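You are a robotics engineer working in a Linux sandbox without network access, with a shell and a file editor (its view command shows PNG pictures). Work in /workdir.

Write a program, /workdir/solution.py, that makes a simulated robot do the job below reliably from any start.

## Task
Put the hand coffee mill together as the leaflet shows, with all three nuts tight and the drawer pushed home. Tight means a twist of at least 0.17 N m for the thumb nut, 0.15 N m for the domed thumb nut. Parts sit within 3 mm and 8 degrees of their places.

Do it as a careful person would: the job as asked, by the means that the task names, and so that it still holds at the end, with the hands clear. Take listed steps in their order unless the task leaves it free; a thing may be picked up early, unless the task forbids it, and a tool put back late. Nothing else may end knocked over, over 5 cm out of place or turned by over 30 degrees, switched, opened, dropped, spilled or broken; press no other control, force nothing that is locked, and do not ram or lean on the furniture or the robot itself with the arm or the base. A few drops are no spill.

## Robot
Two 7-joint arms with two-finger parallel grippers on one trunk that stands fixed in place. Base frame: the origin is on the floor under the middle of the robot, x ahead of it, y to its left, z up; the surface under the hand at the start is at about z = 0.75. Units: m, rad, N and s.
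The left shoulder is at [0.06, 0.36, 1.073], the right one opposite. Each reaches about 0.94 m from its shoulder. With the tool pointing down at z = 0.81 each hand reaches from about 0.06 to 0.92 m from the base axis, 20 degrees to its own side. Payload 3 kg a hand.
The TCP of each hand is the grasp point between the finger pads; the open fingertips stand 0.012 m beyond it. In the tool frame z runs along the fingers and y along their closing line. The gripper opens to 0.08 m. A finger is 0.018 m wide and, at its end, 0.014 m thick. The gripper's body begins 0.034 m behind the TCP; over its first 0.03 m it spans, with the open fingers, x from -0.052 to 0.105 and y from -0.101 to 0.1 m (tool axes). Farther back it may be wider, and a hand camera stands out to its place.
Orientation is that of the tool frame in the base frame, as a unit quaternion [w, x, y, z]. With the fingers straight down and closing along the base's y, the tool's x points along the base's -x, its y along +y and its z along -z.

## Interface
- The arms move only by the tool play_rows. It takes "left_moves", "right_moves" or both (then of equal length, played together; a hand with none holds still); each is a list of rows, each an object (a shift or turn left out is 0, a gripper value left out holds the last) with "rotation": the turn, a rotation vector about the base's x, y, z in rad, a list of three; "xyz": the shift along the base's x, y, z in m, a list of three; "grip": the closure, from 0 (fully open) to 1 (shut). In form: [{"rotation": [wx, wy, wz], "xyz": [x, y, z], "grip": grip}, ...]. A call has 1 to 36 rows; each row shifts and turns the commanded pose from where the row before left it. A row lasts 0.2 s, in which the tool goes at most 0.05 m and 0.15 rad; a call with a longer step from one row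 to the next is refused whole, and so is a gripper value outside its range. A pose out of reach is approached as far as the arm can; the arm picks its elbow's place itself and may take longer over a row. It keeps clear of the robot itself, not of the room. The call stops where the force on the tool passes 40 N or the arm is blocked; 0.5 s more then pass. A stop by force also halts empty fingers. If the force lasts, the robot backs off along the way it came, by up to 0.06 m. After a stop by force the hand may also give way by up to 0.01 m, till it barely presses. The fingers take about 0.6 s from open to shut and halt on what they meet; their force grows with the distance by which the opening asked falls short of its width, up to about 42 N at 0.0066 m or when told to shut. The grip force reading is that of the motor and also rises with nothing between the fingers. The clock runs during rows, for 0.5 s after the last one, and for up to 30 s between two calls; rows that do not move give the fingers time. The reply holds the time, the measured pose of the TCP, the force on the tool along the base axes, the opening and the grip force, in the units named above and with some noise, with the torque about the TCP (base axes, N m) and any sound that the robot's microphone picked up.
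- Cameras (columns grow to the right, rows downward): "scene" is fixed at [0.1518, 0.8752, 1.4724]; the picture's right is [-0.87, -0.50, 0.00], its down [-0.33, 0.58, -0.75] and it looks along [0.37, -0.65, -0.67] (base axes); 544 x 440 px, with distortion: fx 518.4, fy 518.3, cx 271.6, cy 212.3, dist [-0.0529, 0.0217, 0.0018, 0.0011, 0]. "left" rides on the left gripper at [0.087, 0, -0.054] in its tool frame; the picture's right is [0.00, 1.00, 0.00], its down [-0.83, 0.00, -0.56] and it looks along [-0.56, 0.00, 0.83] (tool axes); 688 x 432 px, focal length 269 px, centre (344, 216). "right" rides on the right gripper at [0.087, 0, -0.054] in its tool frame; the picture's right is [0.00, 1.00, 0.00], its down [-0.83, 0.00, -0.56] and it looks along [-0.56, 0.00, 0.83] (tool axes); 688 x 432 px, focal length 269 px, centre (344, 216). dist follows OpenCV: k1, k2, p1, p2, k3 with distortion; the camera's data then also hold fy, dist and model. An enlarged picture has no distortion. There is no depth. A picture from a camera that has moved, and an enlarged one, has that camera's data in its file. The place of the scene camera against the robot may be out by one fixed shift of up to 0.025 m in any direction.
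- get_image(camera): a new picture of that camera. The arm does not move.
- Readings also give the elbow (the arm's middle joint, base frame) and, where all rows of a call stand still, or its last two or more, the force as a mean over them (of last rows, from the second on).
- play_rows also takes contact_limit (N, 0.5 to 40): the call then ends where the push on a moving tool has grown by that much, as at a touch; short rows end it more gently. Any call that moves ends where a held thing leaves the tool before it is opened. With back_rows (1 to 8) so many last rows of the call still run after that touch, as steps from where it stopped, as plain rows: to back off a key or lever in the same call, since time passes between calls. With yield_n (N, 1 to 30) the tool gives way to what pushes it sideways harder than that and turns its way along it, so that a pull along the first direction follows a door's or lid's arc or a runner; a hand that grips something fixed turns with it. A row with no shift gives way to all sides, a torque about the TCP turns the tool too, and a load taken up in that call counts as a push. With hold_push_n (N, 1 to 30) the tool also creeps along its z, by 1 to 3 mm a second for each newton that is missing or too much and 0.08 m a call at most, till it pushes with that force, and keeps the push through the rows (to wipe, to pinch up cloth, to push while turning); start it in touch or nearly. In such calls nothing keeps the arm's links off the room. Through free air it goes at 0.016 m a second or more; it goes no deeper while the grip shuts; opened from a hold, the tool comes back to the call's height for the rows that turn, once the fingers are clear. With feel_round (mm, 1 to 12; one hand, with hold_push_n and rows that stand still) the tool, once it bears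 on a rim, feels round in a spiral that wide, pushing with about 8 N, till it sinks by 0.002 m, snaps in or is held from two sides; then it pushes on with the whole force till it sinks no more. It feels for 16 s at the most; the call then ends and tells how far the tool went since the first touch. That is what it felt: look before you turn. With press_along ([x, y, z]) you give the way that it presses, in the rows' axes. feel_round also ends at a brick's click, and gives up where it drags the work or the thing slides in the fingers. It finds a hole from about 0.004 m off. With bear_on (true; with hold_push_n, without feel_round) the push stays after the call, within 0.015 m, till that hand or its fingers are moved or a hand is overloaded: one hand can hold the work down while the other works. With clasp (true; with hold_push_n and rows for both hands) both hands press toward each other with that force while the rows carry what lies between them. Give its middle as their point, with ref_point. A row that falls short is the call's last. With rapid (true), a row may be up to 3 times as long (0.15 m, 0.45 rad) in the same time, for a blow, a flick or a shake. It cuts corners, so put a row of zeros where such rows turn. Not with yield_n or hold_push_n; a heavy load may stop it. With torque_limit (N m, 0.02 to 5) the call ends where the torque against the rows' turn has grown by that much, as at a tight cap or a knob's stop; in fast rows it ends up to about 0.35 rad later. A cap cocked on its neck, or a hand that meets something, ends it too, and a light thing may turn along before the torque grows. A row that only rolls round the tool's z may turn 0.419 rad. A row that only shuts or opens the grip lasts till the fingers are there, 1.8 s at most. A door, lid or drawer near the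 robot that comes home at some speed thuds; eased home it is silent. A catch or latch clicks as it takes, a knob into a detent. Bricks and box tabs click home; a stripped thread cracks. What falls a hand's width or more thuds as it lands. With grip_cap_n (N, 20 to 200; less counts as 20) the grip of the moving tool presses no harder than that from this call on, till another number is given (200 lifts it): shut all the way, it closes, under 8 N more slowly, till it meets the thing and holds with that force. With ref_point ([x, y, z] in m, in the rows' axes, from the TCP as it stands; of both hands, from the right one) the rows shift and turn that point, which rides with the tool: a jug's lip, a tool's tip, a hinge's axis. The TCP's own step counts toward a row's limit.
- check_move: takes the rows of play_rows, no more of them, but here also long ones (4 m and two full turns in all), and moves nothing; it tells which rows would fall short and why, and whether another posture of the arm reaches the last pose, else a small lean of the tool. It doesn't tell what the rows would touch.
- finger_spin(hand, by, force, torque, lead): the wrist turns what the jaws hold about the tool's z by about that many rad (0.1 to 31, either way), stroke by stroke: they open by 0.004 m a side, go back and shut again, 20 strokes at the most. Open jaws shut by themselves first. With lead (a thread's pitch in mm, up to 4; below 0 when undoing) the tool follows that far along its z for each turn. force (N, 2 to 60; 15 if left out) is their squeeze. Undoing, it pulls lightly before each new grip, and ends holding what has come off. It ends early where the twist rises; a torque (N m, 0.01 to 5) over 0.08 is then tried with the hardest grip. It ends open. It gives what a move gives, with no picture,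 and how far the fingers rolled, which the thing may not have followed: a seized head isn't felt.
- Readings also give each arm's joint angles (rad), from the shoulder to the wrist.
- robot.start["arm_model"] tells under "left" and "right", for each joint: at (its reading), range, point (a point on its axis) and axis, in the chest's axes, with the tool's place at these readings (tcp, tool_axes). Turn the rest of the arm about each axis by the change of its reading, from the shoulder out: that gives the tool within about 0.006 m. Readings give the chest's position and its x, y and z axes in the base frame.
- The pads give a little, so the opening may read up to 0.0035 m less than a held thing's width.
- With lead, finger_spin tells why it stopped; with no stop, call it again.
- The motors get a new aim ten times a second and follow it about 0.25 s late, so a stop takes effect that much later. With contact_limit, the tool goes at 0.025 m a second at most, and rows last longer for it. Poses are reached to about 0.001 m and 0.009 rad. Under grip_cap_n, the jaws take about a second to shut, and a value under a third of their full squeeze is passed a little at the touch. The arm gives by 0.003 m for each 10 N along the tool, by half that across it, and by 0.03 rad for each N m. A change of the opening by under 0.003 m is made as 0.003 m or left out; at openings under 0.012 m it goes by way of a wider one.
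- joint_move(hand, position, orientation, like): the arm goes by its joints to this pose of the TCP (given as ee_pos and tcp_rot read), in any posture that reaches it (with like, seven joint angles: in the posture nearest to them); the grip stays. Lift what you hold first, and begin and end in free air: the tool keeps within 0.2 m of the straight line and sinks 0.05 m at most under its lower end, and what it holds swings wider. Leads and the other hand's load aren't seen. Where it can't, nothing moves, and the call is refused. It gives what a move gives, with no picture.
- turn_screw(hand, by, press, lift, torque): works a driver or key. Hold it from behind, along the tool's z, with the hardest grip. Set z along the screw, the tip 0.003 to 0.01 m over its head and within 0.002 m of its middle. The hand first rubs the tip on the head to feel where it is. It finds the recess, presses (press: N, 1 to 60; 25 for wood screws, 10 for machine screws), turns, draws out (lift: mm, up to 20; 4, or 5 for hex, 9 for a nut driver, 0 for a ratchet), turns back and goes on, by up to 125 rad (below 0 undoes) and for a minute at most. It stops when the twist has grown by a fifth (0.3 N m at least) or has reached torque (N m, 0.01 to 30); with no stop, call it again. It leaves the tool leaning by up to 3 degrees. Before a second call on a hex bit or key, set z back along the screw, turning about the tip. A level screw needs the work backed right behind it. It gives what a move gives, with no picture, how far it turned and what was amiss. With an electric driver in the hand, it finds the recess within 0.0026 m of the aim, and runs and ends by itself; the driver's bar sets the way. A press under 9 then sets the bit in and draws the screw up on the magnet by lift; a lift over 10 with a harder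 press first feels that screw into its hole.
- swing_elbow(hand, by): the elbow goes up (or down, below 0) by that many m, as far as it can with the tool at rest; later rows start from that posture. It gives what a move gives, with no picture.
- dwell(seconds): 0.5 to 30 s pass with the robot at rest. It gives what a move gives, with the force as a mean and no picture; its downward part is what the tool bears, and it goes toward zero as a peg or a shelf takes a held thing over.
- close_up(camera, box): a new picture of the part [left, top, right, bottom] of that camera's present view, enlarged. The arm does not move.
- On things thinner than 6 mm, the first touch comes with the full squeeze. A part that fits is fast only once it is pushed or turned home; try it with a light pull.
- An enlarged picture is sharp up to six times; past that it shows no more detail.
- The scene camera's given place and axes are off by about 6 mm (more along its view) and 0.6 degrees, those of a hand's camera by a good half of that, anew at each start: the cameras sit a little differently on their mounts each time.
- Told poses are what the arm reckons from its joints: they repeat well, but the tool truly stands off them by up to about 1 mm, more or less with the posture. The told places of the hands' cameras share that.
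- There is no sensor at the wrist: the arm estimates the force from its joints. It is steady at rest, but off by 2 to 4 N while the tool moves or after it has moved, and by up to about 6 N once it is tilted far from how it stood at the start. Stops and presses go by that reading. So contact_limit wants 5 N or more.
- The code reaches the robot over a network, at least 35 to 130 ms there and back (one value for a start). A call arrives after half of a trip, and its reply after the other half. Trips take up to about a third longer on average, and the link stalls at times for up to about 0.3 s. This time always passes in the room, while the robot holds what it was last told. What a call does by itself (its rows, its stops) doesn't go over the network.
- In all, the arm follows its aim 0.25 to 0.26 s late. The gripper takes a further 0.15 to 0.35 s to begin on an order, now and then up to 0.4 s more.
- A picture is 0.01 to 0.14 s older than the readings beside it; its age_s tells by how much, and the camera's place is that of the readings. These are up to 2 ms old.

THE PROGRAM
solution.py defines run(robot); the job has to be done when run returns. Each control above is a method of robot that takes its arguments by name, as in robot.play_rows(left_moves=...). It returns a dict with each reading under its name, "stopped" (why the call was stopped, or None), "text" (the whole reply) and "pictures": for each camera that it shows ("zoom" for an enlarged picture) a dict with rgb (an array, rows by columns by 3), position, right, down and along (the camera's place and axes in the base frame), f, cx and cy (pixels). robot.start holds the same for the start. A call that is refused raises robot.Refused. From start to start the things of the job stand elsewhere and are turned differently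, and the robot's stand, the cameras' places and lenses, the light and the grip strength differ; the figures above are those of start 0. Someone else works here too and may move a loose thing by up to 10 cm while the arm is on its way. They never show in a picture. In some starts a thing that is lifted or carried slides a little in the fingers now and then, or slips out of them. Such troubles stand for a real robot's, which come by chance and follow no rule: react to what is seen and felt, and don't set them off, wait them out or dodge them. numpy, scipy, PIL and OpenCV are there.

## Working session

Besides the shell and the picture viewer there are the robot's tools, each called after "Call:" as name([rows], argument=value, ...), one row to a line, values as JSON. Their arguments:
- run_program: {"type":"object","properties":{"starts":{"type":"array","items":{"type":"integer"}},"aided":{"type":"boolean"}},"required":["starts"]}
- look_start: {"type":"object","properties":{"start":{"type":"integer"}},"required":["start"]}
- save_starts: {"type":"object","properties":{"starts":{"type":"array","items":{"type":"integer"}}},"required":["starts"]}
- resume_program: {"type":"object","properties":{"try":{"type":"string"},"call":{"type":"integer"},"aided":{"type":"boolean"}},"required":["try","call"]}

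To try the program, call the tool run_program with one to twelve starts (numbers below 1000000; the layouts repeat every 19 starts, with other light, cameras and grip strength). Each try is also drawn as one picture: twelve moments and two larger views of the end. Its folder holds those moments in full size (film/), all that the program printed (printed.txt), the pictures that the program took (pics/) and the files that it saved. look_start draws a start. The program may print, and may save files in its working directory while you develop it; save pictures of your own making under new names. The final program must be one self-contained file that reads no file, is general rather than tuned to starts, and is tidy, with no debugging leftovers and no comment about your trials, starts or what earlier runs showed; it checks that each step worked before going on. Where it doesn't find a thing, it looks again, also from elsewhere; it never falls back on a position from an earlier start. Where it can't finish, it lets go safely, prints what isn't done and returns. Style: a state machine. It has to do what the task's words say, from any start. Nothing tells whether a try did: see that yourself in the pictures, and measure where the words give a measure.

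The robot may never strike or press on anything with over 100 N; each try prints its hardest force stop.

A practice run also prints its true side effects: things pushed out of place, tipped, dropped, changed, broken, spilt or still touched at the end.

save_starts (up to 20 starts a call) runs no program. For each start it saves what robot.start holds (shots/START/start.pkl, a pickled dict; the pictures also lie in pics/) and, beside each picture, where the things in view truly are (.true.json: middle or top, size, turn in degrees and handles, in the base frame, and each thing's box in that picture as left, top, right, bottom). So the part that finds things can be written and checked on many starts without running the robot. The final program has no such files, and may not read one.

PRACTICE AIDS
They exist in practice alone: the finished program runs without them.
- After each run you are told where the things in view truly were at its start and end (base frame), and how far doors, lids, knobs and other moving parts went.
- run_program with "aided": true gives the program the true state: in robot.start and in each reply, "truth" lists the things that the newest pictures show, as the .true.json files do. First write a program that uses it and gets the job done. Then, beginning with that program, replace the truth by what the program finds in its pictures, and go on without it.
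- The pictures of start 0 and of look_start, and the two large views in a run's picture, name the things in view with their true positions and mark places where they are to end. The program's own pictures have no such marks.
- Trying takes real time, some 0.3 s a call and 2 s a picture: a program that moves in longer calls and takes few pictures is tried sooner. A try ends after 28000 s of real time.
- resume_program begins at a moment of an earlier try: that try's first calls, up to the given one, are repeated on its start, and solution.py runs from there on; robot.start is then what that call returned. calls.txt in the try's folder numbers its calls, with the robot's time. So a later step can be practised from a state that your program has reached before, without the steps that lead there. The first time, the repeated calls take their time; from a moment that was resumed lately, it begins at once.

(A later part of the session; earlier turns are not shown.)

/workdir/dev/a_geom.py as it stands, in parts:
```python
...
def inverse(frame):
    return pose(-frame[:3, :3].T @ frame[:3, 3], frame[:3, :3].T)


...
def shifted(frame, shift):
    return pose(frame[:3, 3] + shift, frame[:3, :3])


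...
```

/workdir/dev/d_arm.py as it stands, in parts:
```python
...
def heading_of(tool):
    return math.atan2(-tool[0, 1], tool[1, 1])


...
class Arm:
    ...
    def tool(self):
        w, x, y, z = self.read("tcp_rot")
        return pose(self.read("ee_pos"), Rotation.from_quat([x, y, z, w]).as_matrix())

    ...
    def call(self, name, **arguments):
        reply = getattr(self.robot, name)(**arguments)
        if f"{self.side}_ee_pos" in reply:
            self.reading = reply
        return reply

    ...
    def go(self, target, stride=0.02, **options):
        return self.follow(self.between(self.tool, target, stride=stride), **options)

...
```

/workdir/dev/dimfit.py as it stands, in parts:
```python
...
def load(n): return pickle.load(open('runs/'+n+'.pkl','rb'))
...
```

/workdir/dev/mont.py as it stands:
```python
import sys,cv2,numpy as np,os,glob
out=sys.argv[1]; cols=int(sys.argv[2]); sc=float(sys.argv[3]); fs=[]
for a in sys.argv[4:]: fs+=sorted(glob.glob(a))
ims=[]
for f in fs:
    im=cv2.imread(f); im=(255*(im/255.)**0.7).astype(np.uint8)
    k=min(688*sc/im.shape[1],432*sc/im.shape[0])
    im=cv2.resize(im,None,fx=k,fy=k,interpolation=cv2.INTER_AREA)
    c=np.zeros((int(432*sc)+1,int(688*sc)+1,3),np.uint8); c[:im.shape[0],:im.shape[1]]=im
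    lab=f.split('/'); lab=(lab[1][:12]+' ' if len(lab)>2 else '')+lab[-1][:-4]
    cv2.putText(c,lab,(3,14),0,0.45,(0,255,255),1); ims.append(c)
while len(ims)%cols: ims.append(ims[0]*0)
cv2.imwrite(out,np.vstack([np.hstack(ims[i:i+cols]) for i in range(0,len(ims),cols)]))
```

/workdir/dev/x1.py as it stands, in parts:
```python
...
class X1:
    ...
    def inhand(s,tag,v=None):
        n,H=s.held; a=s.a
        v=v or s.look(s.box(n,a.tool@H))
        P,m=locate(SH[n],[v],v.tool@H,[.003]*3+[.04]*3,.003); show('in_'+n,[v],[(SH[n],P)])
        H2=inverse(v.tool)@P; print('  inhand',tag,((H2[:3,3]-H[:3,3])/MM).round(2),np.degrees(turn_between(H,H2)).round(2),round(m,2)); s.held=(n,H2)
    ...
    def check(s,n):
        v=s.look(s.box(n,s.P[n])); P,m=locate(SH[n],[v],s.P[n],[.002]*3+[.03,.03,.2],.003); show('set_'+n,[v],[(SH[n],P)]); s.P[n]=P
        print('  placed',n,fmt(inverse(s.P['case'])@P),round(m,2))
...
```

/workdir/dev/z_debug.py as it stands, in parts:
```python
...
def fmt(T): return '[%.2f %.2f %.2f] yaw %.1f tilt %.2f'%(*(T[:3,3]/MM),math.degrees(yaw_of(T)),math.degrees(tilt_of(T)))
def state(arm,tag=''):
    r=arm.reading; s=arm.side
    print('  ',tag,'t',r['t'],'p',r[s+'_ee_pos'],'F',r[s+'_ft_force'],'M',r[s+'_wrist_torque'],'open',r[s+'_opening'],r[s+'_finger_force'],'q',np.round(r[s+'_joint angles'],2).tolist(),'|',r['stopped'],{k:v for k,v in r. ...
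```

```bash
cd /workdir; cat dev/d_arm.py dev/z_debug.py dev/x1.py
```

```text
# --------------------------------------------------------------------------- the arms

DOWN = np.diag([-1.0, 1.0, -1.0])
CAMERA = pose((0.0866, 0, -0.0539), turn(-Y * 0.5975) @ turn(Z * math.pi / 2))
SPAN = 0.08                 # the widest opening


def stance(position, heading, lean=0.0):
    """A tool pose with a level closing line. With heading 0 the camera is on the robot's side of the hand;
    a lean above 0 raises the camera."""
    return pose(position, turn(Z * heading) @ turn(Y * lean) @ DOWN)


def heading_of(tool):
    return math.atan2(-tool[0, 1], tool[1, 1])


def tip_drop(lean):
    """How far the lowest corner of a finger lies under the TCP."""
    return (12 * math.cos(lean) + 8 * abs(math.sin(lean))) * MM


def hand_shape(opening):
    """The fingers, the body with its side box, and the camera, in the tool's axes."""
    shape, gap = Shape(3.0), opening / 2 / MM
    for side in (-1, 1):
        for width, inner, outer, ends in ((9.3, 0, 14.5, (-6.6, 12)), (10.5, 7, 21, (-16, -6.6)),
                                          (10.8, 12, 28, (-34, -16))):
            shape.box((-width, width), (side * (gap + inner), side * (gap + outer)), ends, edges=False)
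    shape.box((-22, 22), (-101, 101), (-60, -34), edges=False).box((-32, 32), (-104, 104), (-125, -60), edges=False)
    return shape.box((-52, -22), (-25, 25), (-90, -45), edges=False)


CAMERA_BOXES = np.array([[(70, -16, -72), (106, 16, -35)], [(22, -8, -100), (70, 8, -62)]]) * MM


def gap_to_boxes(points, boxes):
    """The least distance from any of the points to any of the boxes; below 0 inside one."""
    if not len(points):
        return 1.0
    least = 1.0
    for low, high in boxes:
        out = np.maximum(low - points, points - high)
        near = out[out.max(1) < min(least, 0.05)]
        if len(near):
            least = min(least, (np.linalg.norm(np.maximum(near, 0), axis=1) + np.minimum(near.max(1), 0)).min())
    return least


def gap_to_rod(points, a, b, radius):
    share = np.clip((points - a) @ (b - a) / max((b - a) @ (b - a), 1e-9), 0, 1)
    return np.linalg.norm(points - a - np.outer(share, b - a), axis=1).min(initial=1.0) - radius


class Arm:
    """One arm: its readings, its joints' geometry, its camera, and the calls that move it."""

    def __init__(self, robot, side):
        self.robot, self.side = robot, side
        self.reading = robot.start
        model = robot.start["arm_model"][side]
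        chest = pose(robot.start["chest position"], np.array(robot.start["chest axes"]).T)
        self.rest, self.limits = np.array(model["at"]), np.array(model["range"])
        self.pivots, self.axes = carry(chest, model["point"]), unit(np.array(model["axis"]) @ chest[:3, :3].T)
        self.tool_at_rest = self.tool
        self.mount = np.eye(4)

    # ---- readings

    def read(self, name):
        return np.array(self.reading[f"{self.side}_{name}"])

    @property
    def tool(self):
        w, x, y, z = self.read("tcp_rot")
        return pose(self.read("ee_pos"), Rotation.from_quat([x, y, z, w]).as_matrix())

    @property
    def joints(self):
        return self.read("joint angles")

    @property
    def opening(self):
        return float(self.read("opening"))

    # ---- geometry

    def links(self, joints):
        """The tool's pose, and each joint's place and axis, at these angles."""
        rotation, shift, pivots, axes = np.eye(3), np.zeros(3), [], []
        for pivot, axis, angle in zip(self.pivots, self.axes, joints - self.rest):
            pivots.append(rotation @ pivot + shift)
            axes.append(rotation @ axis)
            rotation = rotation @ turn(axis * angle)
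            shift = pivots[-1] - rotation @ pivot
        return pose(shift, rotation) @ self.tool_at_rest, np.array(pivots), np.array(axes)

    def bearing(self, position):
        x, y, _ = position - self.pivots[0]
        return math.atan2(y, x)

    def solve(self, target, seed=None, margin=0.1):
        """Joint angles for a tool pose, elbow up and well inside the limits; None if there are none."""
        low, high = self.limits[:, 0] + margin, self.limits[:, 1] - margin
        if np.linalg.norm(carry(target, -0.207 * Z) - self.pivots[0]) > 0.81:
            return None
        if seed is None:
            bearing = self.bearing(carry(target, -0.2 * Z))
            middle = self.limits[6].mean()
            roll = (heading_of(target) - bearing) * np.sign(self.axes[6, 2])
            seed = [bearing * np.sign(self.axes[0, 2]), 0.2, 0, 2.0, 0, 1.0, middle + wrap(roll - middle)]
        joints = np.clip(seed, low, high)
        for round_ in range(40):
            tool, pivots, axes = self.links(joints)
            error = np.r_[target[:3, 3] - tool[:3, 3], 0.3 * turn_between(tool, target)]
            if round_ > 2 and np.linalg.norm(error) < 0.2 * MM:
                return joints if joints[3] > 0.68 else None
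            jacobian = np.vstack([np.cross(axes, tool[:3, 3] - pivots).T, 0.3 * axes.T])
            wish = np.zeros(7)
            wish[2] = -0.5 * joints[2] if round_ < 8 else 0
            step = wish + jacobian.T @ np.linalg.solve(jacobian @ jacobian.T + 1e-4 * np.eye(6),
                                                       error - jacobian @ wish)
            joints = np.clip(joints + step / max(1, np.abs(step).max() / 0.5), low, high)
        return None

    def winding(self, tool, joints):
        """The tool's heading, with the whole turns that the wrist's last joint stands at."""
        rough = self.bearing(carry(tool, -0.2 * Z)) + joints[6] * np.sign(self.axes[6, 2])
        return rough + wrap(heading_of(tool) - rough)

    def clearance(self, tool, joints, opening, cloud, load=None):
        """How near the hand, its load and the forearm come to the points of a cloud."""
        local = carry(inverse(tool), cloud)
        near = local[np.linalg.norm(local + 0.04 * Z, axis=1) < 0.19]
        gaps = [gap_to_boxes(near, [*hand_shape(opening).boxes, *CAMERA_BOXES]),
                gap_to_rod(local, -0.15 * Z, -0.23 * Z, 0.052)]
        if joints is not None:
            pivots = self.links(joints)[1]
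            gaps += [gap_to_rod(cloud, pivots[4], pivots[3], 0.072), min(pivots[3:5, 2]) - 0.075 - TABLE]
        if load is not None:
            shape, held = load
            gaps.append(gap_to_boxes(carry(inverse(held), local), [shape.bounds]))
        corners = [(x, y, -0.035) for x in (-0.022, 0.022) for y in (-0.101, 0.101)]
        corners += [(0.1, 0, -0.036), (0.106, 0, -0.06), (-0.052, 0, -0.045), (-0.052, 0, -0.09)]
        return min(*gaps, carry(tool, corners)[:, 2].min() - TABLE)

    # ---- calls

    def call(self, name, **arguments):
        reply = getattr(self.robot, name)(**arguments)
        if f"{self.side}_ee_pos" in reply:
            self.reading = reply
        return reply

    def play(self, rows, **options):
        """Plays rows; returns why they were stopped, or None."""
        for first in range(0, len(rows), 36):
            stopped = self.call("play_rows", **{f"{self.side}_moves": rows[first:first + 36]}, **options)["stopped"]
            if stopped:
                return stopped
        return None

    @staticmethod
    def between(start, end, swing=None, stride=0.04, angle=0.13):
        """Poses along a straight way, the last of them its end; swing is the change of heading."""
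        if swing is None:
            swing = wrap(heading_of(end) - heading_of(start))
        shift, rest = end[:3, 3] - start[:3, 3], turn_between(start, turn(-Z * swing) @ end[:3, :3])
        count = math.ceil(max(np.linalg.norm(shift) / stride, math.hypot(swing, np.linalg.norm(rest)) / angle, 1))
        return [pose(start[:3, 3] + s * shift, turn(Z * s * swing) @ turn(s * rest) @ start[:3, :3])
                for s in np.arange(1, count + 1) / count]

    def follow(self, poses, opening=None, **options):
        poses = [self.tool, *poses]
        rows = [{"xyz": (b[:3, 3] - a[:3, 3]).tolist(), "rotation": turn_between(a, b).tolist()}
                for a, b in zip(poses[:-1], poses[1:])]
        if opening is not None:
            rows[0]["grip"] = float(np.clip(1 - opening / SPAN, 0, 1))
        return self.play(rows, **options)

    def go(self, target, stride=0.02, **options):
        return self.follow(self.between(self.tool, target, stride=stride), **options)

    def shift(self, shift, stride=0.02, **options):
        return self.go(shifted(self.tool, shift), stride, **options)

    def settle(self, target, tolerance=0.25 * MM):
        """Goes to a pose nearby and takes up what the arm falls short of it."""
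        for _ in range(3):
            stopped = self.go(target)
            if stopped or np.linalg.norm(self.tool[:3, 3] - target[:3, 3]) < tolerance:
                return stopped
        return None

    def grip(self, opening):
        self.play([{"grip": float(np.clip(1 - opening / SPAN, 0, 1))}])

    def look(self, points=None):
        """A picture of the hand's camera, enlarged round the points if there are any."""
        if points is None:
            picture = self.call("get_image", camera=self.side)["pictures"][self.side]
        else:
            lens = self.robot.start["pictures"][self.side]
            size = np.array(lens["rgb"].shape[1::-1])
            seen = carry(inverse(self.tool @ CAMERA @ self.mount), points)
            pixels = np.clip([lens["cx"], lens["cy"]] + lens["f"] * seen[:, :2] / np.maximum(seen[:, 2:], 0.01), 0, size)
            half = size / 2 * np.clip((np.ptp(pixels, axis=0) / size).max(), 1 / 6, 0.99)
            middle = np.clip((pixels.min(0) + pixels.max(0)) / 2, half, size - half)
            box = [int(round(v)) for v in (*(middle - half), *(middle + half))]
            picture = self.call("close_up", camera=self.side, box=box)["pictures"]["zoom"]
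        view = View(picture, self.mount)
        view.tool = view.told @ inverse(CAMERA)
        view.screens = [(hand_shape(self.opening), view.tool)]
        return view


# ---- development only
import pickle
_N=[0]
def _draw(placed,tag):
    ims={}
    for view,shape,rel in placed:
        if id(view) not in ims: ims[id(view)]=(255*(view.rgb[:,:,::-1]/255.)**0.7).astype(np.uint8).copy()
        im=ims[id(view)]; t=Trace(view,shape,rel,0.6*MM)
        if len(t.points):
            m=t.likeness(np.zeros(len(t.points)),0.2*MM)[0].max(1)
            for (u,v),k in zip(t.pixels,m): cv2.circle(im,(int(u*16),int(v*16)),12,(0,255,0) if k>0.4 else (0,0,255),-1,cv2.LINE_AA,4)
    for k,im in enumerate(ims.values()): cv2.imwrite('d%03d_%s%d.jpg'%(_N[0],tag,k),im,[1,88])
    _N[0]+=1
def show(tag,views,things): _draw([(v,s,inverse(v.camera)@T) for v in views for s,T in things],tag)
def fmt(T): return '[%.2f %.2f %.2f] yaw %.1f tilt %.2f'%(*(T[:3,3]/MM),math.degrees(yaw_of(T)),math.degrees(tilt_of(T)))
def state(arm,tag=''):
    r=arm.reading; s=arm.side
    print('  ',tag,'t',r['t'],'p',r[s+'_ee_pos'],'F',r[s+'_ft_force'],'M',r[s+'_wrist_torque'],'open',r[s+'_opening'],r[s+'_finger_force'],'q',np.round(r[s+'_joint angles'],2).tolist(),'|',r['stopped'],{k:v for k,v in r.items() if not k.startswith(('left_','right_','chest','left joints','right joints')) and k not in('t','text','stopped','truth','pictures','arm_model')})

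SH=dict(case=case_shape(),spindle=spindle_shape(),ring=ring_shape(),hopper=hopper_shape(),nut0=nut_shape(),nut1=nut_shape(),collar=collar_shape(),crank=crank_shape(),dome=dome_shape(),drawer=drawer_shape())
NM={'mill case':'case','burr spindle':'spindle','ring burr':'ring','hopper':'hopper','thumb nut':'nut','thrust collar':'collar','crank':'crank','domed thumb nut':'dome','grounds drawer':'drawer'}
FLAT=[.004,.004,.001,.002,.002,.05]
class X1:
    def __init__(s,robot):
        s.a=Arm(robot,'left'); s.b=Arm(robot,'right'); s.P={}; s.held=None
        for t in robot.start['truth']:
            n=NM.get(t['name'])
            if n=='nut': n='nut1' if 'nut0' in s.P else 'nut0'
            if n: s.P[n]=pose(t['centre'][:2]+[TABLE],yaw=math.radians(t['yaw']))@pose({'crank':(-.0438,0,0),'drawer':(0,-.0447,0)}.get(n,(0,0,0)))
    def look(s,pts,a=None):
        v=(a or s.a).look(pts)
        v.screens+=[(SH[n],T) for n,T in s.P.items() if not(s.held and n==s.held[0])]
        if s.held: v.screens.append((SH[s.held[0]],v.tool@s.held[1]))
        return v
    def box(s,n,T,m=0.006):
        c=carry(T,SH[n].cloud); return np.vstack([c+m*d for d in (X,-X,Y,-Y)])
    def travel(s,T,z=0.98,opening=None,a=None):
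        a=a or s.a; t0=a.tool; q=a.solve(T); assert q is not None,'no ik'
        sw=a.winding(T,q)-a.winding(t0,a.joints)
        A=shifted(t0,Z*max(0,z-t0[2,3])); B=shifted(T,Z*max(0,z-T[2,3]))
        st=a.follow(a.between(t0,A)+a.between(A,B,sw)+a.between(B,T,stride=.03),opening)
        print('  travel err',((a.tool[:3,3]-T[:3,3])/MM).round(2),turn_between(T,a.tool).round(4),'dq',(a.joints-q).round(2),st)
    def calib(s):
        a=s.a; C=s.P['case']; vs=[]; b=a.bearing(C[:3,3])
        for h,l in((0,0),(1.3,0),(-1.3,0),(-2.6,0),(0,-.4)):
            T=stance(C[:3,3]+Z*.21,b+h,l)
            if l: T=shifted(T,-turn(Z*b)@X*.12)
            s.travel(T,0.9); vs.append(a.look(carry(C,[(x,y,.087) for x in(-.085,.085) for y in(-.085,.085)])))
        def place(x):
            M=nudged(np.eye(4),x[6:12]); return [(v,SH['case'],inverse(v.told@M)@nudged(C,x[:6])) for v in vs]
        x,m=adjust(place,np.zeros(12),[.01,.01,.003,.002,.002,.03,.004,.004,.004,.006,.006,.006],0.012)
        a.mount=nudged(np.eye(4),x[6:12]); s.P['case']=nudged(C,x[:6]); print('calib',x.round(5),m,fmt(s.P['case']))
    def cloud(s,skip): return np.vstack([carry(T,SH[n].cloud) for n,T in s.P.items() if n not in skip])
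    def pick(s,n,grasps,width,ok=lambda g:True):
        a=s.a; cl=s.cloud([n]); best=None; op=min(SPAN,width+.016)
        for g in grasps:
            T=s.P[n]@g; q=a.solve(T)
            if q is None or not ok(g): continue
            c=min(a.clearance(shifted(T,Z*k),q,op,cl) for k in(0,.02,.05))
            sc=min(c,.02)*100-.1*abs(wrap(heading_of(T)))
            if best is None or sc>best[0]: best=(sc,g,c)
        g=best[1]; print('pick',n,'clear',best[2],'heading',heading_of(s.P[n]@g))
        s.travel(shifted(s.P[n]@g,Z*(.05 if n!='spindle' else .06)),opening=op)
        v=s.look(s.box(n,s.P[n])); P,m=locate(SH[n],[v],s.P[n],FLAT,.004); show('pre_'+n,[v],[(SH[n],P)])
        print('  seen',fmt(P),m,'truth',fmt(s.P[n])); 
        if n in('nut0','nut1','collar','dome','spindle'): g=inverse(P)@pose(P[:3,3],s.P[n][:3,:3])@g
        s.P[n]=P
        T=shifted(P@g,a.tool[:3,3]-v.tool[:3,3])
        a.go(shifted(T,Z*.015)); a.settle(T); state(a,'down')
        a.grip(0); state(a,'shut')
        s.held=(n,inverse(g)); s.inhand('onTable')
        a.shift(Z*.03); s.inhand('lifted')
    def inhand(s,tag,v=None):
        n,H=s.held; a=s.a
        v=v or s.look(s.box(n,a.tool@H))
        P,m=locate(SH[n],[v],v.tool@H,[.003]*3+[.04]*3,.003); show('in_'+n,[v],[(SH[n],P)])
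        H2=inverse(v.tool)@P; print('  inhand',tag,((H2[:3,3]-H[:3,3])/MM).round(2),np.degrees(turn_between(H,H2)).round(2),round(m,2)); s.held=(n,H2)
    def recase(s):
        v=s.look(carry(s.P['case'],[(x,y,.087) for x in(-.08,.08) for y in(-.08,.08)]))
        P,m=locate(SH['case'],[v],s.P['case'],[.003,.003,.002,.003,.003,.02],.003); show('case',[v],[(SH['case'],P)])
        print('  case',fmt(P),round(m,2)); 
        D=P@inverse(s.P['case'])
        for n in s.on: s.P[n]=D@s.P[n]
        s.P['case']=P; return v
    def place(s,seats,lift,push=8,rel=.016):
        a=s.a; n,H=s.held; best=None; cl=s.cloud([n])
        for S in seats:
            T=s.P['case']@S@inverse(H); q=a.solve(T)
            if q is None or a.solve(shifted(T,Z*lift),q) is None: continue
            c=min(a.clearance(shifted(T,Z*k),q,a.opening+rel,cl) for k in(0,.02,.05))
            sc=min(c,.02)*100-.1*abs(q[6]+.6)
            if best is None or sc>best[0]: best=(sc,S,c)
        S=best[1]; print('place',n,'clear',best[2])
        s.travel(shifted(s.P['case']@S@inverse(H),Z*lift),z=1.0 if n!='spindle' else 1.03)
        s.inhand('over'); v=s.recase()
        T=shifted(s.P['case']@S@inverse(s.held[1]),a.tool[:3,3]-v.tool[:3,3])
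        a.settle(shifted(T,Z*lift)); state(a,'aligned'); return S,T
    def down(s,T,push=8):
        a=s.a
        st=a.go(shifted(T,-Z*.003),stride=.004,contact_limit=push); state(a,'down'); print('  rest mm',((a.tool[:3,3]-T[:3,3])/MM).round(2))
    def release(s,rel=.016,up=.06):
        a=s.a; n,H=s.held; s.inhand('seated'); s.P[n]=a.tool@s.held[1]; s.held=None; s.on.append(n)
        a.grip(a.opening+rel); state(a,'open'); a.shift(Z*up)
        s.recase(); s.check(n)
    def check(s,n):
        v=s.look(s.box(n,s.P[n])); P,m=locate(SH[n],[v],s.P[n],[.002]*3+[.03,.03,.2],.003); show('set_'+n,[v],[(SH[n],P)]); s.P[n]=P
        print('  placed',n,fmt(inverse(s.P['case'])@P),round(m,2))
def rounds(z,lean=0,n=24): return [stance(Z*(z*MM+tip_drop(lean)),k*2*math.pi/n,lean) for k in range(n)]
def seats(p,n,y0=0): return [pose(np.array(p)*MM,yaw=y0+k*2*math.pi/n) for k in range(n)]
def run(robot):
    x=X1(robot); a=x.a; x.on=[]
    x.travel(stance([.35,-.45,1.15],0),a=x.b)
    x.calib()
    x.pick('spindle',rounds(76),.01)
    S,T=x.place(seats((0,0,53.5),24),.04); x.down(T); x.release()
    x.pick('ring',rounds(21.5,.8),.047)
    S,T=x.place(seats((0,0,67),2),.11); x.down(T); x.release(up=.09); x.check('spindle')
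    x.pick('hopper',rounds(42.5),.022)
    S,T=x.place(seats((0,0,87),2,math.pi/4),.09); x.down(T); x.release(rel=.012); x.check('spindle')
    x.pick('nut0',rounds(6.5),.025)
    S,T=x.place(seats((-STUD,-STUD,103),24),.012); x.down(T)
    pickle.dump((x.P,x.held,x.on,a.mount),open('st.pk','wb'))
    x.inhand('on stud')
```

```bash
cd /workdir; cat runs/005_start0/calls.txt | sed -n 1,110p | cut -c1-200; ls runs/005_start0/film runs/005_start0/pics | head -80
```

```text
1 3.6 s play_rows
2 6.1 s play_rows
3 6.2 s close_up
4 9.3 s play_rows
5 9.4 s close_up
6 14.5 s play_rows
7 14.6 s close_up
8 17.7 s play_rows
9 17.8 s close_up
10 23.1 s play_rows
11 23.2 s close_up
12 26.5 s play_rows
13 26.6 s close_up
14 28.0 s play_rows
15 28.8 s play_rows
16 29.7 s play_rows
17 30.5 s play_rows
18 31.8 s play_rows
19 31.9 s close_up
20 33.1 s play_rows
21 33.2 s close_up
22 37.2 s play_rows
23 37.3 s close_up
24 37.5 s close_up
25 38.4 s play_rows
26 39.3 s play_rows
27 40.1 s play_rows
28 43.2 s play_rows
29 43.3 s close_up
30 44.6 s play_rows
31 46.1 s play_rows
32 46.2 s close_up
33 46.4 s close_up
34 53.1 s play_rows
35 53.3 s close_up
36 54.4 s play_rows
37 55.2 s play_rows
38 56.1 s play_rows
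39 56.9 s play_rows
40 58.7 s play_rows
41 58.8 s close_up
42 59.9 s play_rows
43 60.0 s close_up
44 63.3 s play_rows
45 63.5 s close_up
46 63.6 s close_up
47 66.3 s play_rows
48 67.2 s play_rows
49 68.0 s play_rows
50 70.7 s play_rows
51 70.8 s close_up
52 72.1 s play_rows
53 73.8 s play_rows
54 73.9 s close_up
55 74.1 s close_up
56 74.3 s close_up
57 78.5 s play_rows
58 78.7 s close_up
59 79.8 s play_rows
60 80.6 s play_rows
61 81.5 s play_rows
62 82.3 s play_rows
63 83.6 s play_rows
64 83.7 s close_up
65 84.8 s play_rows
66 85.0 s close_up
67 88.9 s play_rows
68 89.0 s close_up
69 89.3 s close_up
70 90.2 s play_rows
71 91.0 s play_rows
72 91.9 s play_rows
73 97.6 s play_rows
74 97.8 s close_up
75 99.3 s play_rows
76 100.8 s play_rows
77 100.9 s close_up
78 101.1 s close_up
79 101.3 s close_up
80 104.9 s play_rows
81 105.0 s close_up
82 106.1 s play_rows
83 107.0 s play_rows
84 107.8 s play_rows
85 108.7 s play_rows
86 109.9 s play_rows
87 110.0 s close_up
88 111.1 s play_rows
89 111.3 s close_up
90 116.7 s play_rows
91 116.9 s close_up
92 117.1 s close_up
93 118.0 s play_rows
94 118.8 s play_rows
95 119.7 s play_rows
96 121.1 s play_rows
97 121.2 s close_up
runs/005_start0/film:
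00_0s.png
01_14s.png
02_23s.png
03_37s.png
04_53s.png
05_59s.png
06_72s.png
07_79s.png
08_89s.png
09_105s.png
10_111s.png
11_121s.png

runs/005_start0/pics:
000_left.json
000_left.png
000_right.json
000_right.png
000_scene.json
000_scene.png
004_zoom.json
004_zoom.png
006_zoom.json
006_zoom.png
009_zoom.json
009_zoom.png
011_zoom.json
011_zoom.png
014_zoom.json
014_zoom.png
016_zoom.json
016_zoom.png
023_zoom.json
023_zoom.png
025_zoom.json
025_zoom.png
028_zoom.json
028_zoom.png
029_zoom.json
029_zoom.png
035_zoom.json
035_zoom.png
038_zoom.json
038_zoom.png
039_zoom.json
039_zoom.png
042_zoom.json
042_zoom.png
049_zoom.json
049_zoom.png
051_zoom.json
051_zoom.png
053_zoom.json
053_zoom.png
054_zoom.json
054_zoom.png
060_zoom.json
060_zoom.png
064_zoom.json
064_zoom.png
065_zoom.json
065_zoom.png
066_zoom.json
066_zoom.png
069_zoom.json
069_zoom.png
076_zoom.json
076_zoom.png
078_zoom.json
078_zoom.png
081_zoom.json
081_zoom.png
082_zoom.json
082_zoom.png
088_zoom.json
088_zoom.png
091_zoom.json
091_zoom.png
092_zoom.json
```

View /workdir/runs/005_start0/film.png

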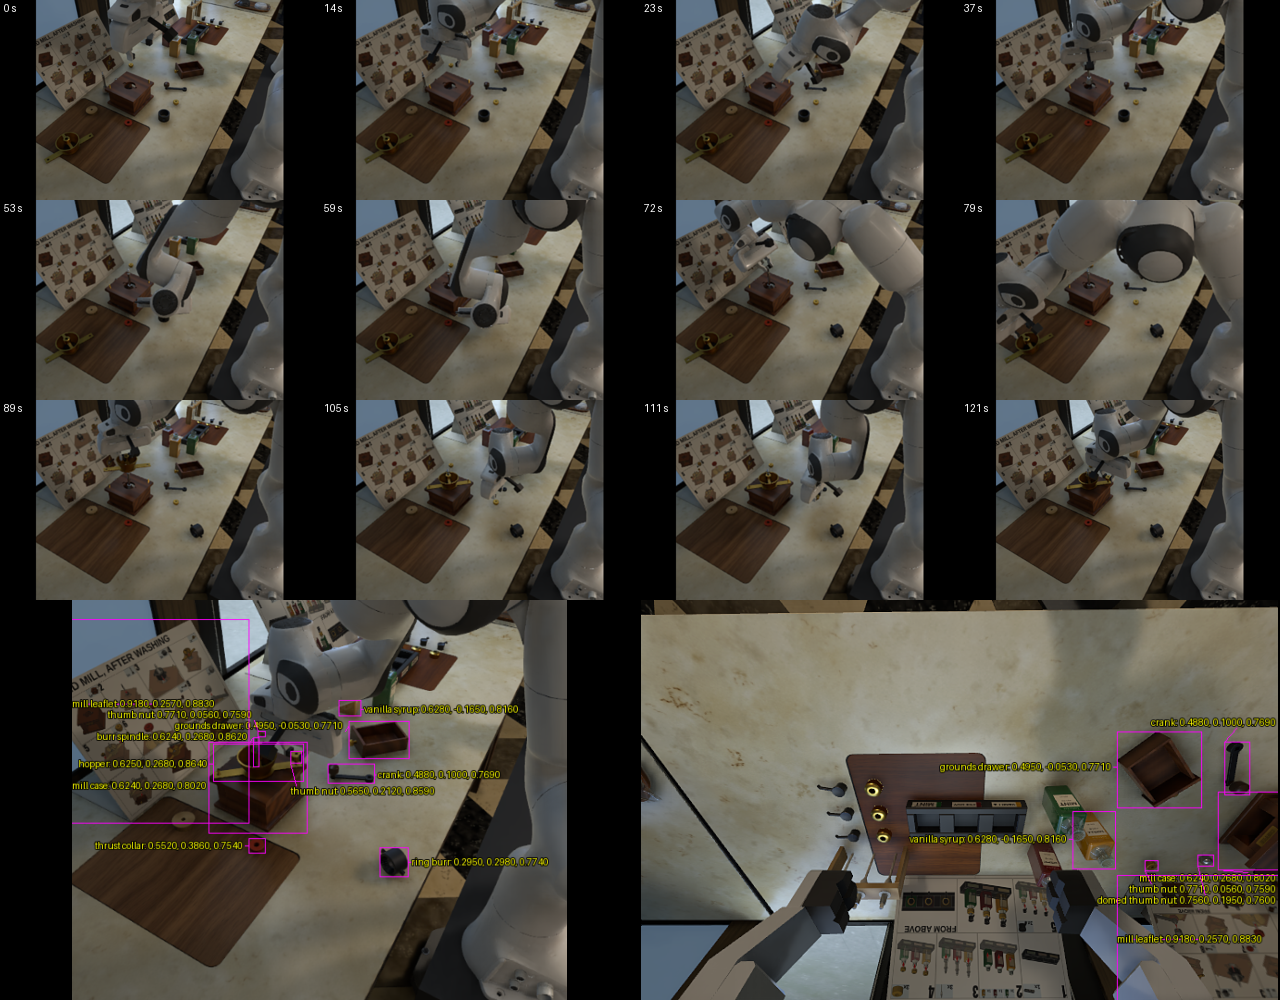

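```bash
cd /workdir; R=runs/005_start0; python3 dev/mont.py m1.png 3 0.8 $R/d008_pre_ring0.jpg $R/d009_in_ring0.jpg $R/d010_in_ring0.jpg $R/d011_in_ring0.jpg $R/d012_case0.jpg $R/film/05_59s.png
```

```text
(no output)
```

View /workdir/m1.png

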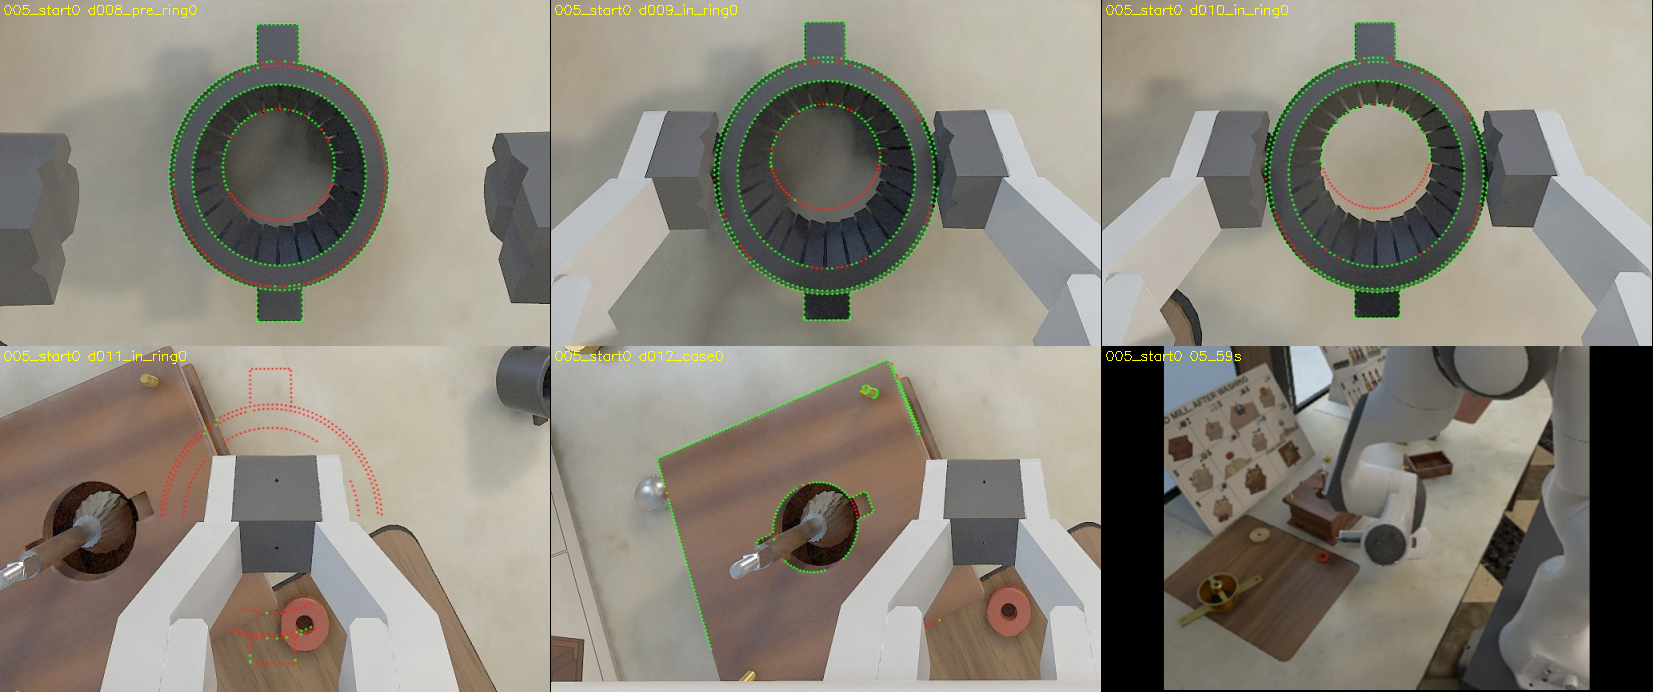

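```bash
cd /workdir; cat > dev/x2.py <<'EOF'

class Prox:
    def __init__(s,robot,start): s._r=robot; s.start=start; s.Refused=robot.Refused
    def __getattr__(s,k): return getattr(s._r,k)
def resume(robot,st,start):
    s0=pickle.load(open('/workdir/shots/%d/start.pkl'%start,'rb')); s0['truth']=[]
    x=X1(Prox(robot,s0)); x.P,x.held,x.on,x.a.mount=pickle.load(open(st,'rb'))
    x.a.reading=x.b.reading=robot.start
    return x
def tr(r,n):
    for t in r.get('truth',[]):
        if n in t['name']: print('      truth',t['name'],t['centre'],t['yaw'])
def run(robot):
    x=resume(robot,'/workdir/runs/005_start0/st.pk',0); a=x.a
    state(a,'start'); print(inverse(x.P['case'])@a.tool@x.held[1]); print('heading',heading_of(a.tool))
    a.go(shifted(a.tool,-Z*.012),stride=.002,contact_limit=6); state(a,'down'); print(fmt(inverse(x.P['case'])@a.tool@x.held[1]))
    x.inhand('down')
    r=a.call('finger_spin',hand='left',by=0.6,force=15,lead=1.0); print(r['text']); state(a,'spin'); print('heading',heading_of(a.tool))
    x.P['nut0']=a.tool@x.held[1]; x.held=None
    x.check('nut0')
    for k in range(3):
        r=a.call('finger_spin',hand='left',by=3.0,force=15,lead=1.0); print(r['text']); state(a,'spin'); print('heading',heading_of(a.tool))
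        x.check('nut0'); tr(a.call('get_image',camera='scene'),'thumb nut')
EOF
cat dev/a_geom.py dev/b_fit.py dev/c_parts.py dev/d_arm.py dev/z_debug.py dev/x1.py dev/x2.py > solution.py
```

```text
(no output)
```

Call:
resume_program(try="005_start0", call=96, aided=true)

```text
start 0: the program ran to its end; ended at 225 s after 13 calls; force stops 0; side effects: none; picture: runs/006_start0/film.png
truly, at the start (base frame, m): mill case middle [0.622, 0.269, 0.802], turned -2.0 degrees; burr spindle middle [0.753, 0.283, 0.808], turned -66.0 degrees; ring burr middle [0.444, 0.287, 0.765], turned -62.0 degrees; hopper middle [0.667, 0.592, 0.777], turned 71.0 degrees; thrust collar middle [0.552, 0.386, 0.754], turned -53.0 degrees; crank middle [0.488, 0.1, 0.769], turned 25.0 degrees; grounds drawer middle [0.495, -0.053, 0.771], turned 137.0 degrees; thumb nut middle [0.44, 0.187, 0.759], turned -108.0 degrees; thumb nut middle [0.771, 0.056, 0.759], turned 58.0 degrees; domed thumb nut middle [0.756, 0.195, 0.76], turned 28.0 degrees; vanilla syrup middle [0.628, -0.165, 0.816], turned -84.0 degrees; mint syrup middle [0.558, -0.24, 0.816], turned -87.0 degrees; cherry syrup middle [0.718, -0.245, 0.816], turned -98.0 degrees
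truly, at the end (base frame, m): mill case middle [0.646, 0.226, 0.802], turned -35.0 degrees; burr spindle middle [0.646, 0.226, 0.862], turned -160.0 degrees; ring burr middle [0.295, 0.298, 0.774], turned 155.0 degrees; hopper middle [0.647, 0.226, 0.864], turned 10.0 degrees; thrust collar middle [0.552, 0.386, 0.754], turned -53.0 degrees; crank middle [0.488, 0.1, 0.769], turned 25.0 degrees; grounds drawer middle [0.495, -0.053, 0.771], turned 137.0 degrees; thumb nut middle [0.565, 0.213, 0.854], turned -64.0 degrees; thumb nut middle [0.771, 0.056, 0.759], turned 58.0 degrees; domed thumb nut middle [0.756, 0.195, 0.76], turned 28.0 degrees; mill leaflet middle [0.918, 0.257, 0.883], turned -90.0 degrees; vanilla syrup middle [0.628, -0.165, 0.816], turned -84.0 degrees
5645, 0.2124, 0.867]
left_tcp_rot: [0.006, 0.973, -0.231, 0.0]
left_ft_force: [0.1, -0.5, 1.8]
left_mean force: [-0.01, -0.55, 1.99]
left_wrist_torque: [-0.14, 0.08, 0.07]
left_opening: 0.0378
left_finger_force: 0.2
left_joint angles: [-0.639, 0.442, 0.892, 2.285, -0.562, 0.646, -2.937]
left_elbow: [0.2439, 0.4169, 1.3367]
right_ee_pos: [0.3492, -0.4498, 1.1493]
right_tcp_rot: [0.0, 0.0, 1.0, 0.0]
right_ft_force: [0.2, 0.4, 0.3]
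right_mean force: [0.12, 0.34, 0.21]
right_wrist_torque: [0.03, 0.01, 0.16]
right_opening: 0.0801
right_finger_force: 0.1
right_joint angles: [0.147, -0.887, -0.33, 2.581, -0.257, 1.424, -0.03]
right_elbow: [-0.129, -0.415, 1.3332]
chest position: [0.0, 0.0001, 1.073]
chest axes: [[1.0, 0.0, 0.0], [0.0, 1.0, 0.0], [0.0, 0.0, 1.0]]
fingers rolled: 3.002
strokes: 3
   spin t 199.7 p [0.5645, 0.2124, 0.867] F [0.1, -0.5, 1.8] M [-0.14, 0.08, 0.07] open 0.0378 0.2 q [-0.64, 0.44, 0.89, 2.28, -0.56, 0.65, -2.94] | None {'fingers rolled': 3.002, 'strokes': 3}
heading 2.675387127987628
  placed nut0 [-56.89 -58.24 96.79] yaw 130.4 tilt 0.63 0.84
      truth thumb nut [0.565, 0.213, 0.855] 109.0
      truth thumb nut [0.771, 0.056, 0.759] 58.0
      truth domed thumb nut [0.756, 0.195, 0.76] 28.0
t: 225.0
left_ee_pos: [0.5648, 0.2122, 0.8666]
left_tcp_rot: [0.008, 0.986, -0.166, -0.002]
left_ft_force: [-0.4, 1.7, 0.9]
left_mean force: [-0.45, 1.42, 0.78]
left_wrist_torque: [-0.24, 0.04, -0.01]
left_opening: 0.0378
left_finger_force: 0.1
left_joint angles: [-0.606, 0.428, 0.86, 2.283, -0.527, 0.642, -2.827]
left_elbow: [0.2442, 0.411, 1.3378]
right_ee_pos: [0.3492, -0.4498, 1.1492]
right_tcp_rot: [0.0, 0.0, 1.0, 0.0]
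right_ft_force: [-0.1, 0.9, -0.4]
right_mean force: [-0.2, 0.96, -0.37]
right_wrist_torque: [-0.02, -0.01, 0.18]
right_opening: 0.0801
right_finger_force: 0.1
right_joint angles: [0.145, -0.887, -0.33, 2.581, -0.257, 1.424, -0.03]
right_elbow: [-0.129, -0.415, 1.3332]
chest position: [0.0, 0.0001, 1.073]
chest axes: [[1.0, 0.0, 0.0], [0.0, 1.0, 0.0], [0.0, 0.0, 1.0]]
fingers rolled: 3.002
strokes: 3
   spin t 225.0 p [0.5648, 0.2122, 0.8666] F [-0.4, 1.7, 0.9] M [-0.24, 0.04, -0.01] open 0.0378 0.1 q [-0.61, 0.43, 0.86, 2.28, -0.53, 0.64, -2.83] | None {'fingers rolled': 3.002, 'strokes': 3}
heading 2.808017503072487
  placed nut0 [-56.96 -58.24 96.23] yaw 130.5 tilt 0.60 0.84
      truth thumb nut [0.565, 0.213, 0.854] -64.0
      truth thumb nut [0.771, 0.056, 0.759] 58.0
      truth domed thumb nut [0.756, 0.195, 0.76] 28.0
```

```bash
cd /workdir; grep -v -E '^(left_|right_|chest|t:)' runs/006_start0/printed.txt; cat runs/006_start0/calls.txt | tail -14; python3 -c "
import pickle;s=pickle.load(open('shots/0/start.pkl','rb'));print(s['arm_model']['left'])"
```

```text
   start t 121.1 p [0.5643, 0.2118, 0.8686] F [-0.7, 0.7, 2.0] M [0.02, 0.0, 0.0] open 0.0235 41.5 q [-0.34, 0.33, 0.61, 2.3, -0.31, 0.59, -1.11] | None {}
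[[-0.96641691 -0.25696053  0.00310563 -0.0585408 ]
 [ 0.25697322 -0.96640659  0.00480259 -0.05817751]
 [ 0.00176722  0.00543937  0.99998364  0.10071868]
 [ 0.          0.          0.          1.        ]]
heading -1.6047833424771074
   down t 122.7 p [0.5638, 0.212, 0.866] F [0.5, 0.9, 3.3] M [0.1, 0.07, 0.08] open 0.0235 41.9 q [-0.34, 0.33, 0.6, 2.3, -0.32, 0.59, -1.1] | stopped in row 4 (left hand): the force on the tool changed by as much as was asked; the commanded pose now lies on the row's line, as far along as the tool got {'stopped in row 4 (left hand)': "the force on the tool changed by as much as was asked; the commanded pose now lies on the row's line, as far along as the tool got"}
[-59.05 -58.00 98.12] yaw 165.1 tilt 0.33
  inhand down [ 0.13  0.01 -0.01] [-0.05  0.56 -0.  ] 0.86
fingers rolled: 0.593
strokes: 1
   spin t 128.5 p [0.5641, 0.2118, 0.8659] F [-0.5, 0.7, 2.5] M [0.05, 0.03, 0.09] open 0.0378 0.2 q [-0.39, 0.35, 0.66, 2.29, -0.36, 0.61, -1.67] | None {'fingers rolled': 0.593, 'strokes': 1}
heading -2.2080665255579004
  placed nut0 [-58.70 -58.12 98.03] yaw 130.5 tilt 0.30 0.0
fingers rolled: 3.002
strokes: 7
   spin t 174.6 p [0.5652, 0.2123, 0.8668] F [-1.5, 0.6, 0.0] M [-0.02, -0.19, 0.02] open 0.0378 0.1 q [-0.67, 0.46, 0.92, 2.28, -0.61, 0.66, -3.05] | None {'fingers rolled': 3.002, 'strokes': 7}
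heading 2.53854674766961
  placed nut0 [-56.69 -57.81 97.28] yaw 130.4 tilt 0.56 0.84
      truth thumb nut [0.565, 0.213, 0.855] -79.0
      truth thumb nut [0.771, 0.056, 0.759] 58.0
      truth domed thumb nut [0.756, 0.195, 0.76] 28.0
fingers rolled: 3.002
strokes: 3
   spin t 199.7 p [0.5645, 0.2124, 0.867] F [0.1, -0.5, 1.8] M [-0.14, 0.08, 0.07] open 0.0378 0.2 q [-0.64, 0.44, 0.89, 2.28, -0.56, 0.65, -2.94] | None {'fingers rolled': 3.002, 'strokes': 3}
heading 2.675387127987628
  placed nut0 [-56.89 -58.24 96.79] yaw 130.4 tilt 0.63 0.84
      truth thumb nut [0.565, 0.213, 0.855] 109.0
      truth thumb nut [0.771, 0.056, 0.759] 58.0
      truth domed thumb nut [0.756, 0.195, 0.76] 28.0
fingers rolled: 3.002
strokes: 3
   spin t 225.0 p [0.5648, 0.2122, 0.8666] F [-0.4, 1.7, 0.9] M [-0.24, 0.04, -0.01] open 0.0378 0.1 q [-0.61, 0.43, 0.86, 2.28, -0.53, 0.64, -2.83] | None {'fingers rolled': 3.002, 'strokes': 3}
heading 2.808017503072487
  placed nut0 [-56.96 -58.24 96.23] yaw 130.5 tilt 0.60 0.84
      truth thumb nut [0.565, 0.213, 0.854] -64.0
      truth thumb nut [0.771, 0.056, 0.759] 58.0
      truth domed thumb nut [0.756, 0.195, 0.76] 28.0
96 121.1 s play_rows
97 122.7 s play_rows
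98 122.8 s close_up
99 128.5 s finger_spin
100 128.6 s close_up
101 174.6 s finger_spin
102 174.7 s close_up
103 174.9 s get_image
104 199.7 s finger_spin
105 199.8 s close_up
106 200.0 s get_image
107 225.0 s finger_spin
108 225.1 s close_up
109 225.3 s get_image
{'at': [-0.09355, -0.44331, 0.01868, 2.38988, 0.00803, 1.1959, -0.08063], 'range': [[-2.86234, 2.86234], [-1.72788, 1.72788], [-2.86234, 2.86234], [0.10472, 3.03687], [-2.86234, 2.86234], [-0.57596, 3.12414], [-3.64774, 2.07694]], 'point': [[0.06, 0.36, 0.0], [0.06, 0.36, 0.0], [-0.0749, 0.3473, 0.2855], [-0.0006, 0.3528, 0.3208], [0.3857, 0.383, 0.2566], [0.3857, 0.383, 0.2566], [0.4733, 0.3901, 0.1495]], 'axis': [[0.0, 0.0, -1.0], [-0.0935, 0.9956, 0.0], [0.427, 0.0401, -0.9034], [-0.0767, 0.997, 0.008], [-0.9272, -0.0743, 0.3671], [-0.0797, 0.9968, 0.0005], [0.001, -0.0004, 1.0]], 'slides': [False, False, False, False, False, False, False], 'tcp': [0.4732, 0.3901, 0.0495], 'tool_axes': [[-1.0, 0.001, 0.001], [0.001, 1.0, 0.0004], [-0.001, 0.0004, -1.0]]}
```

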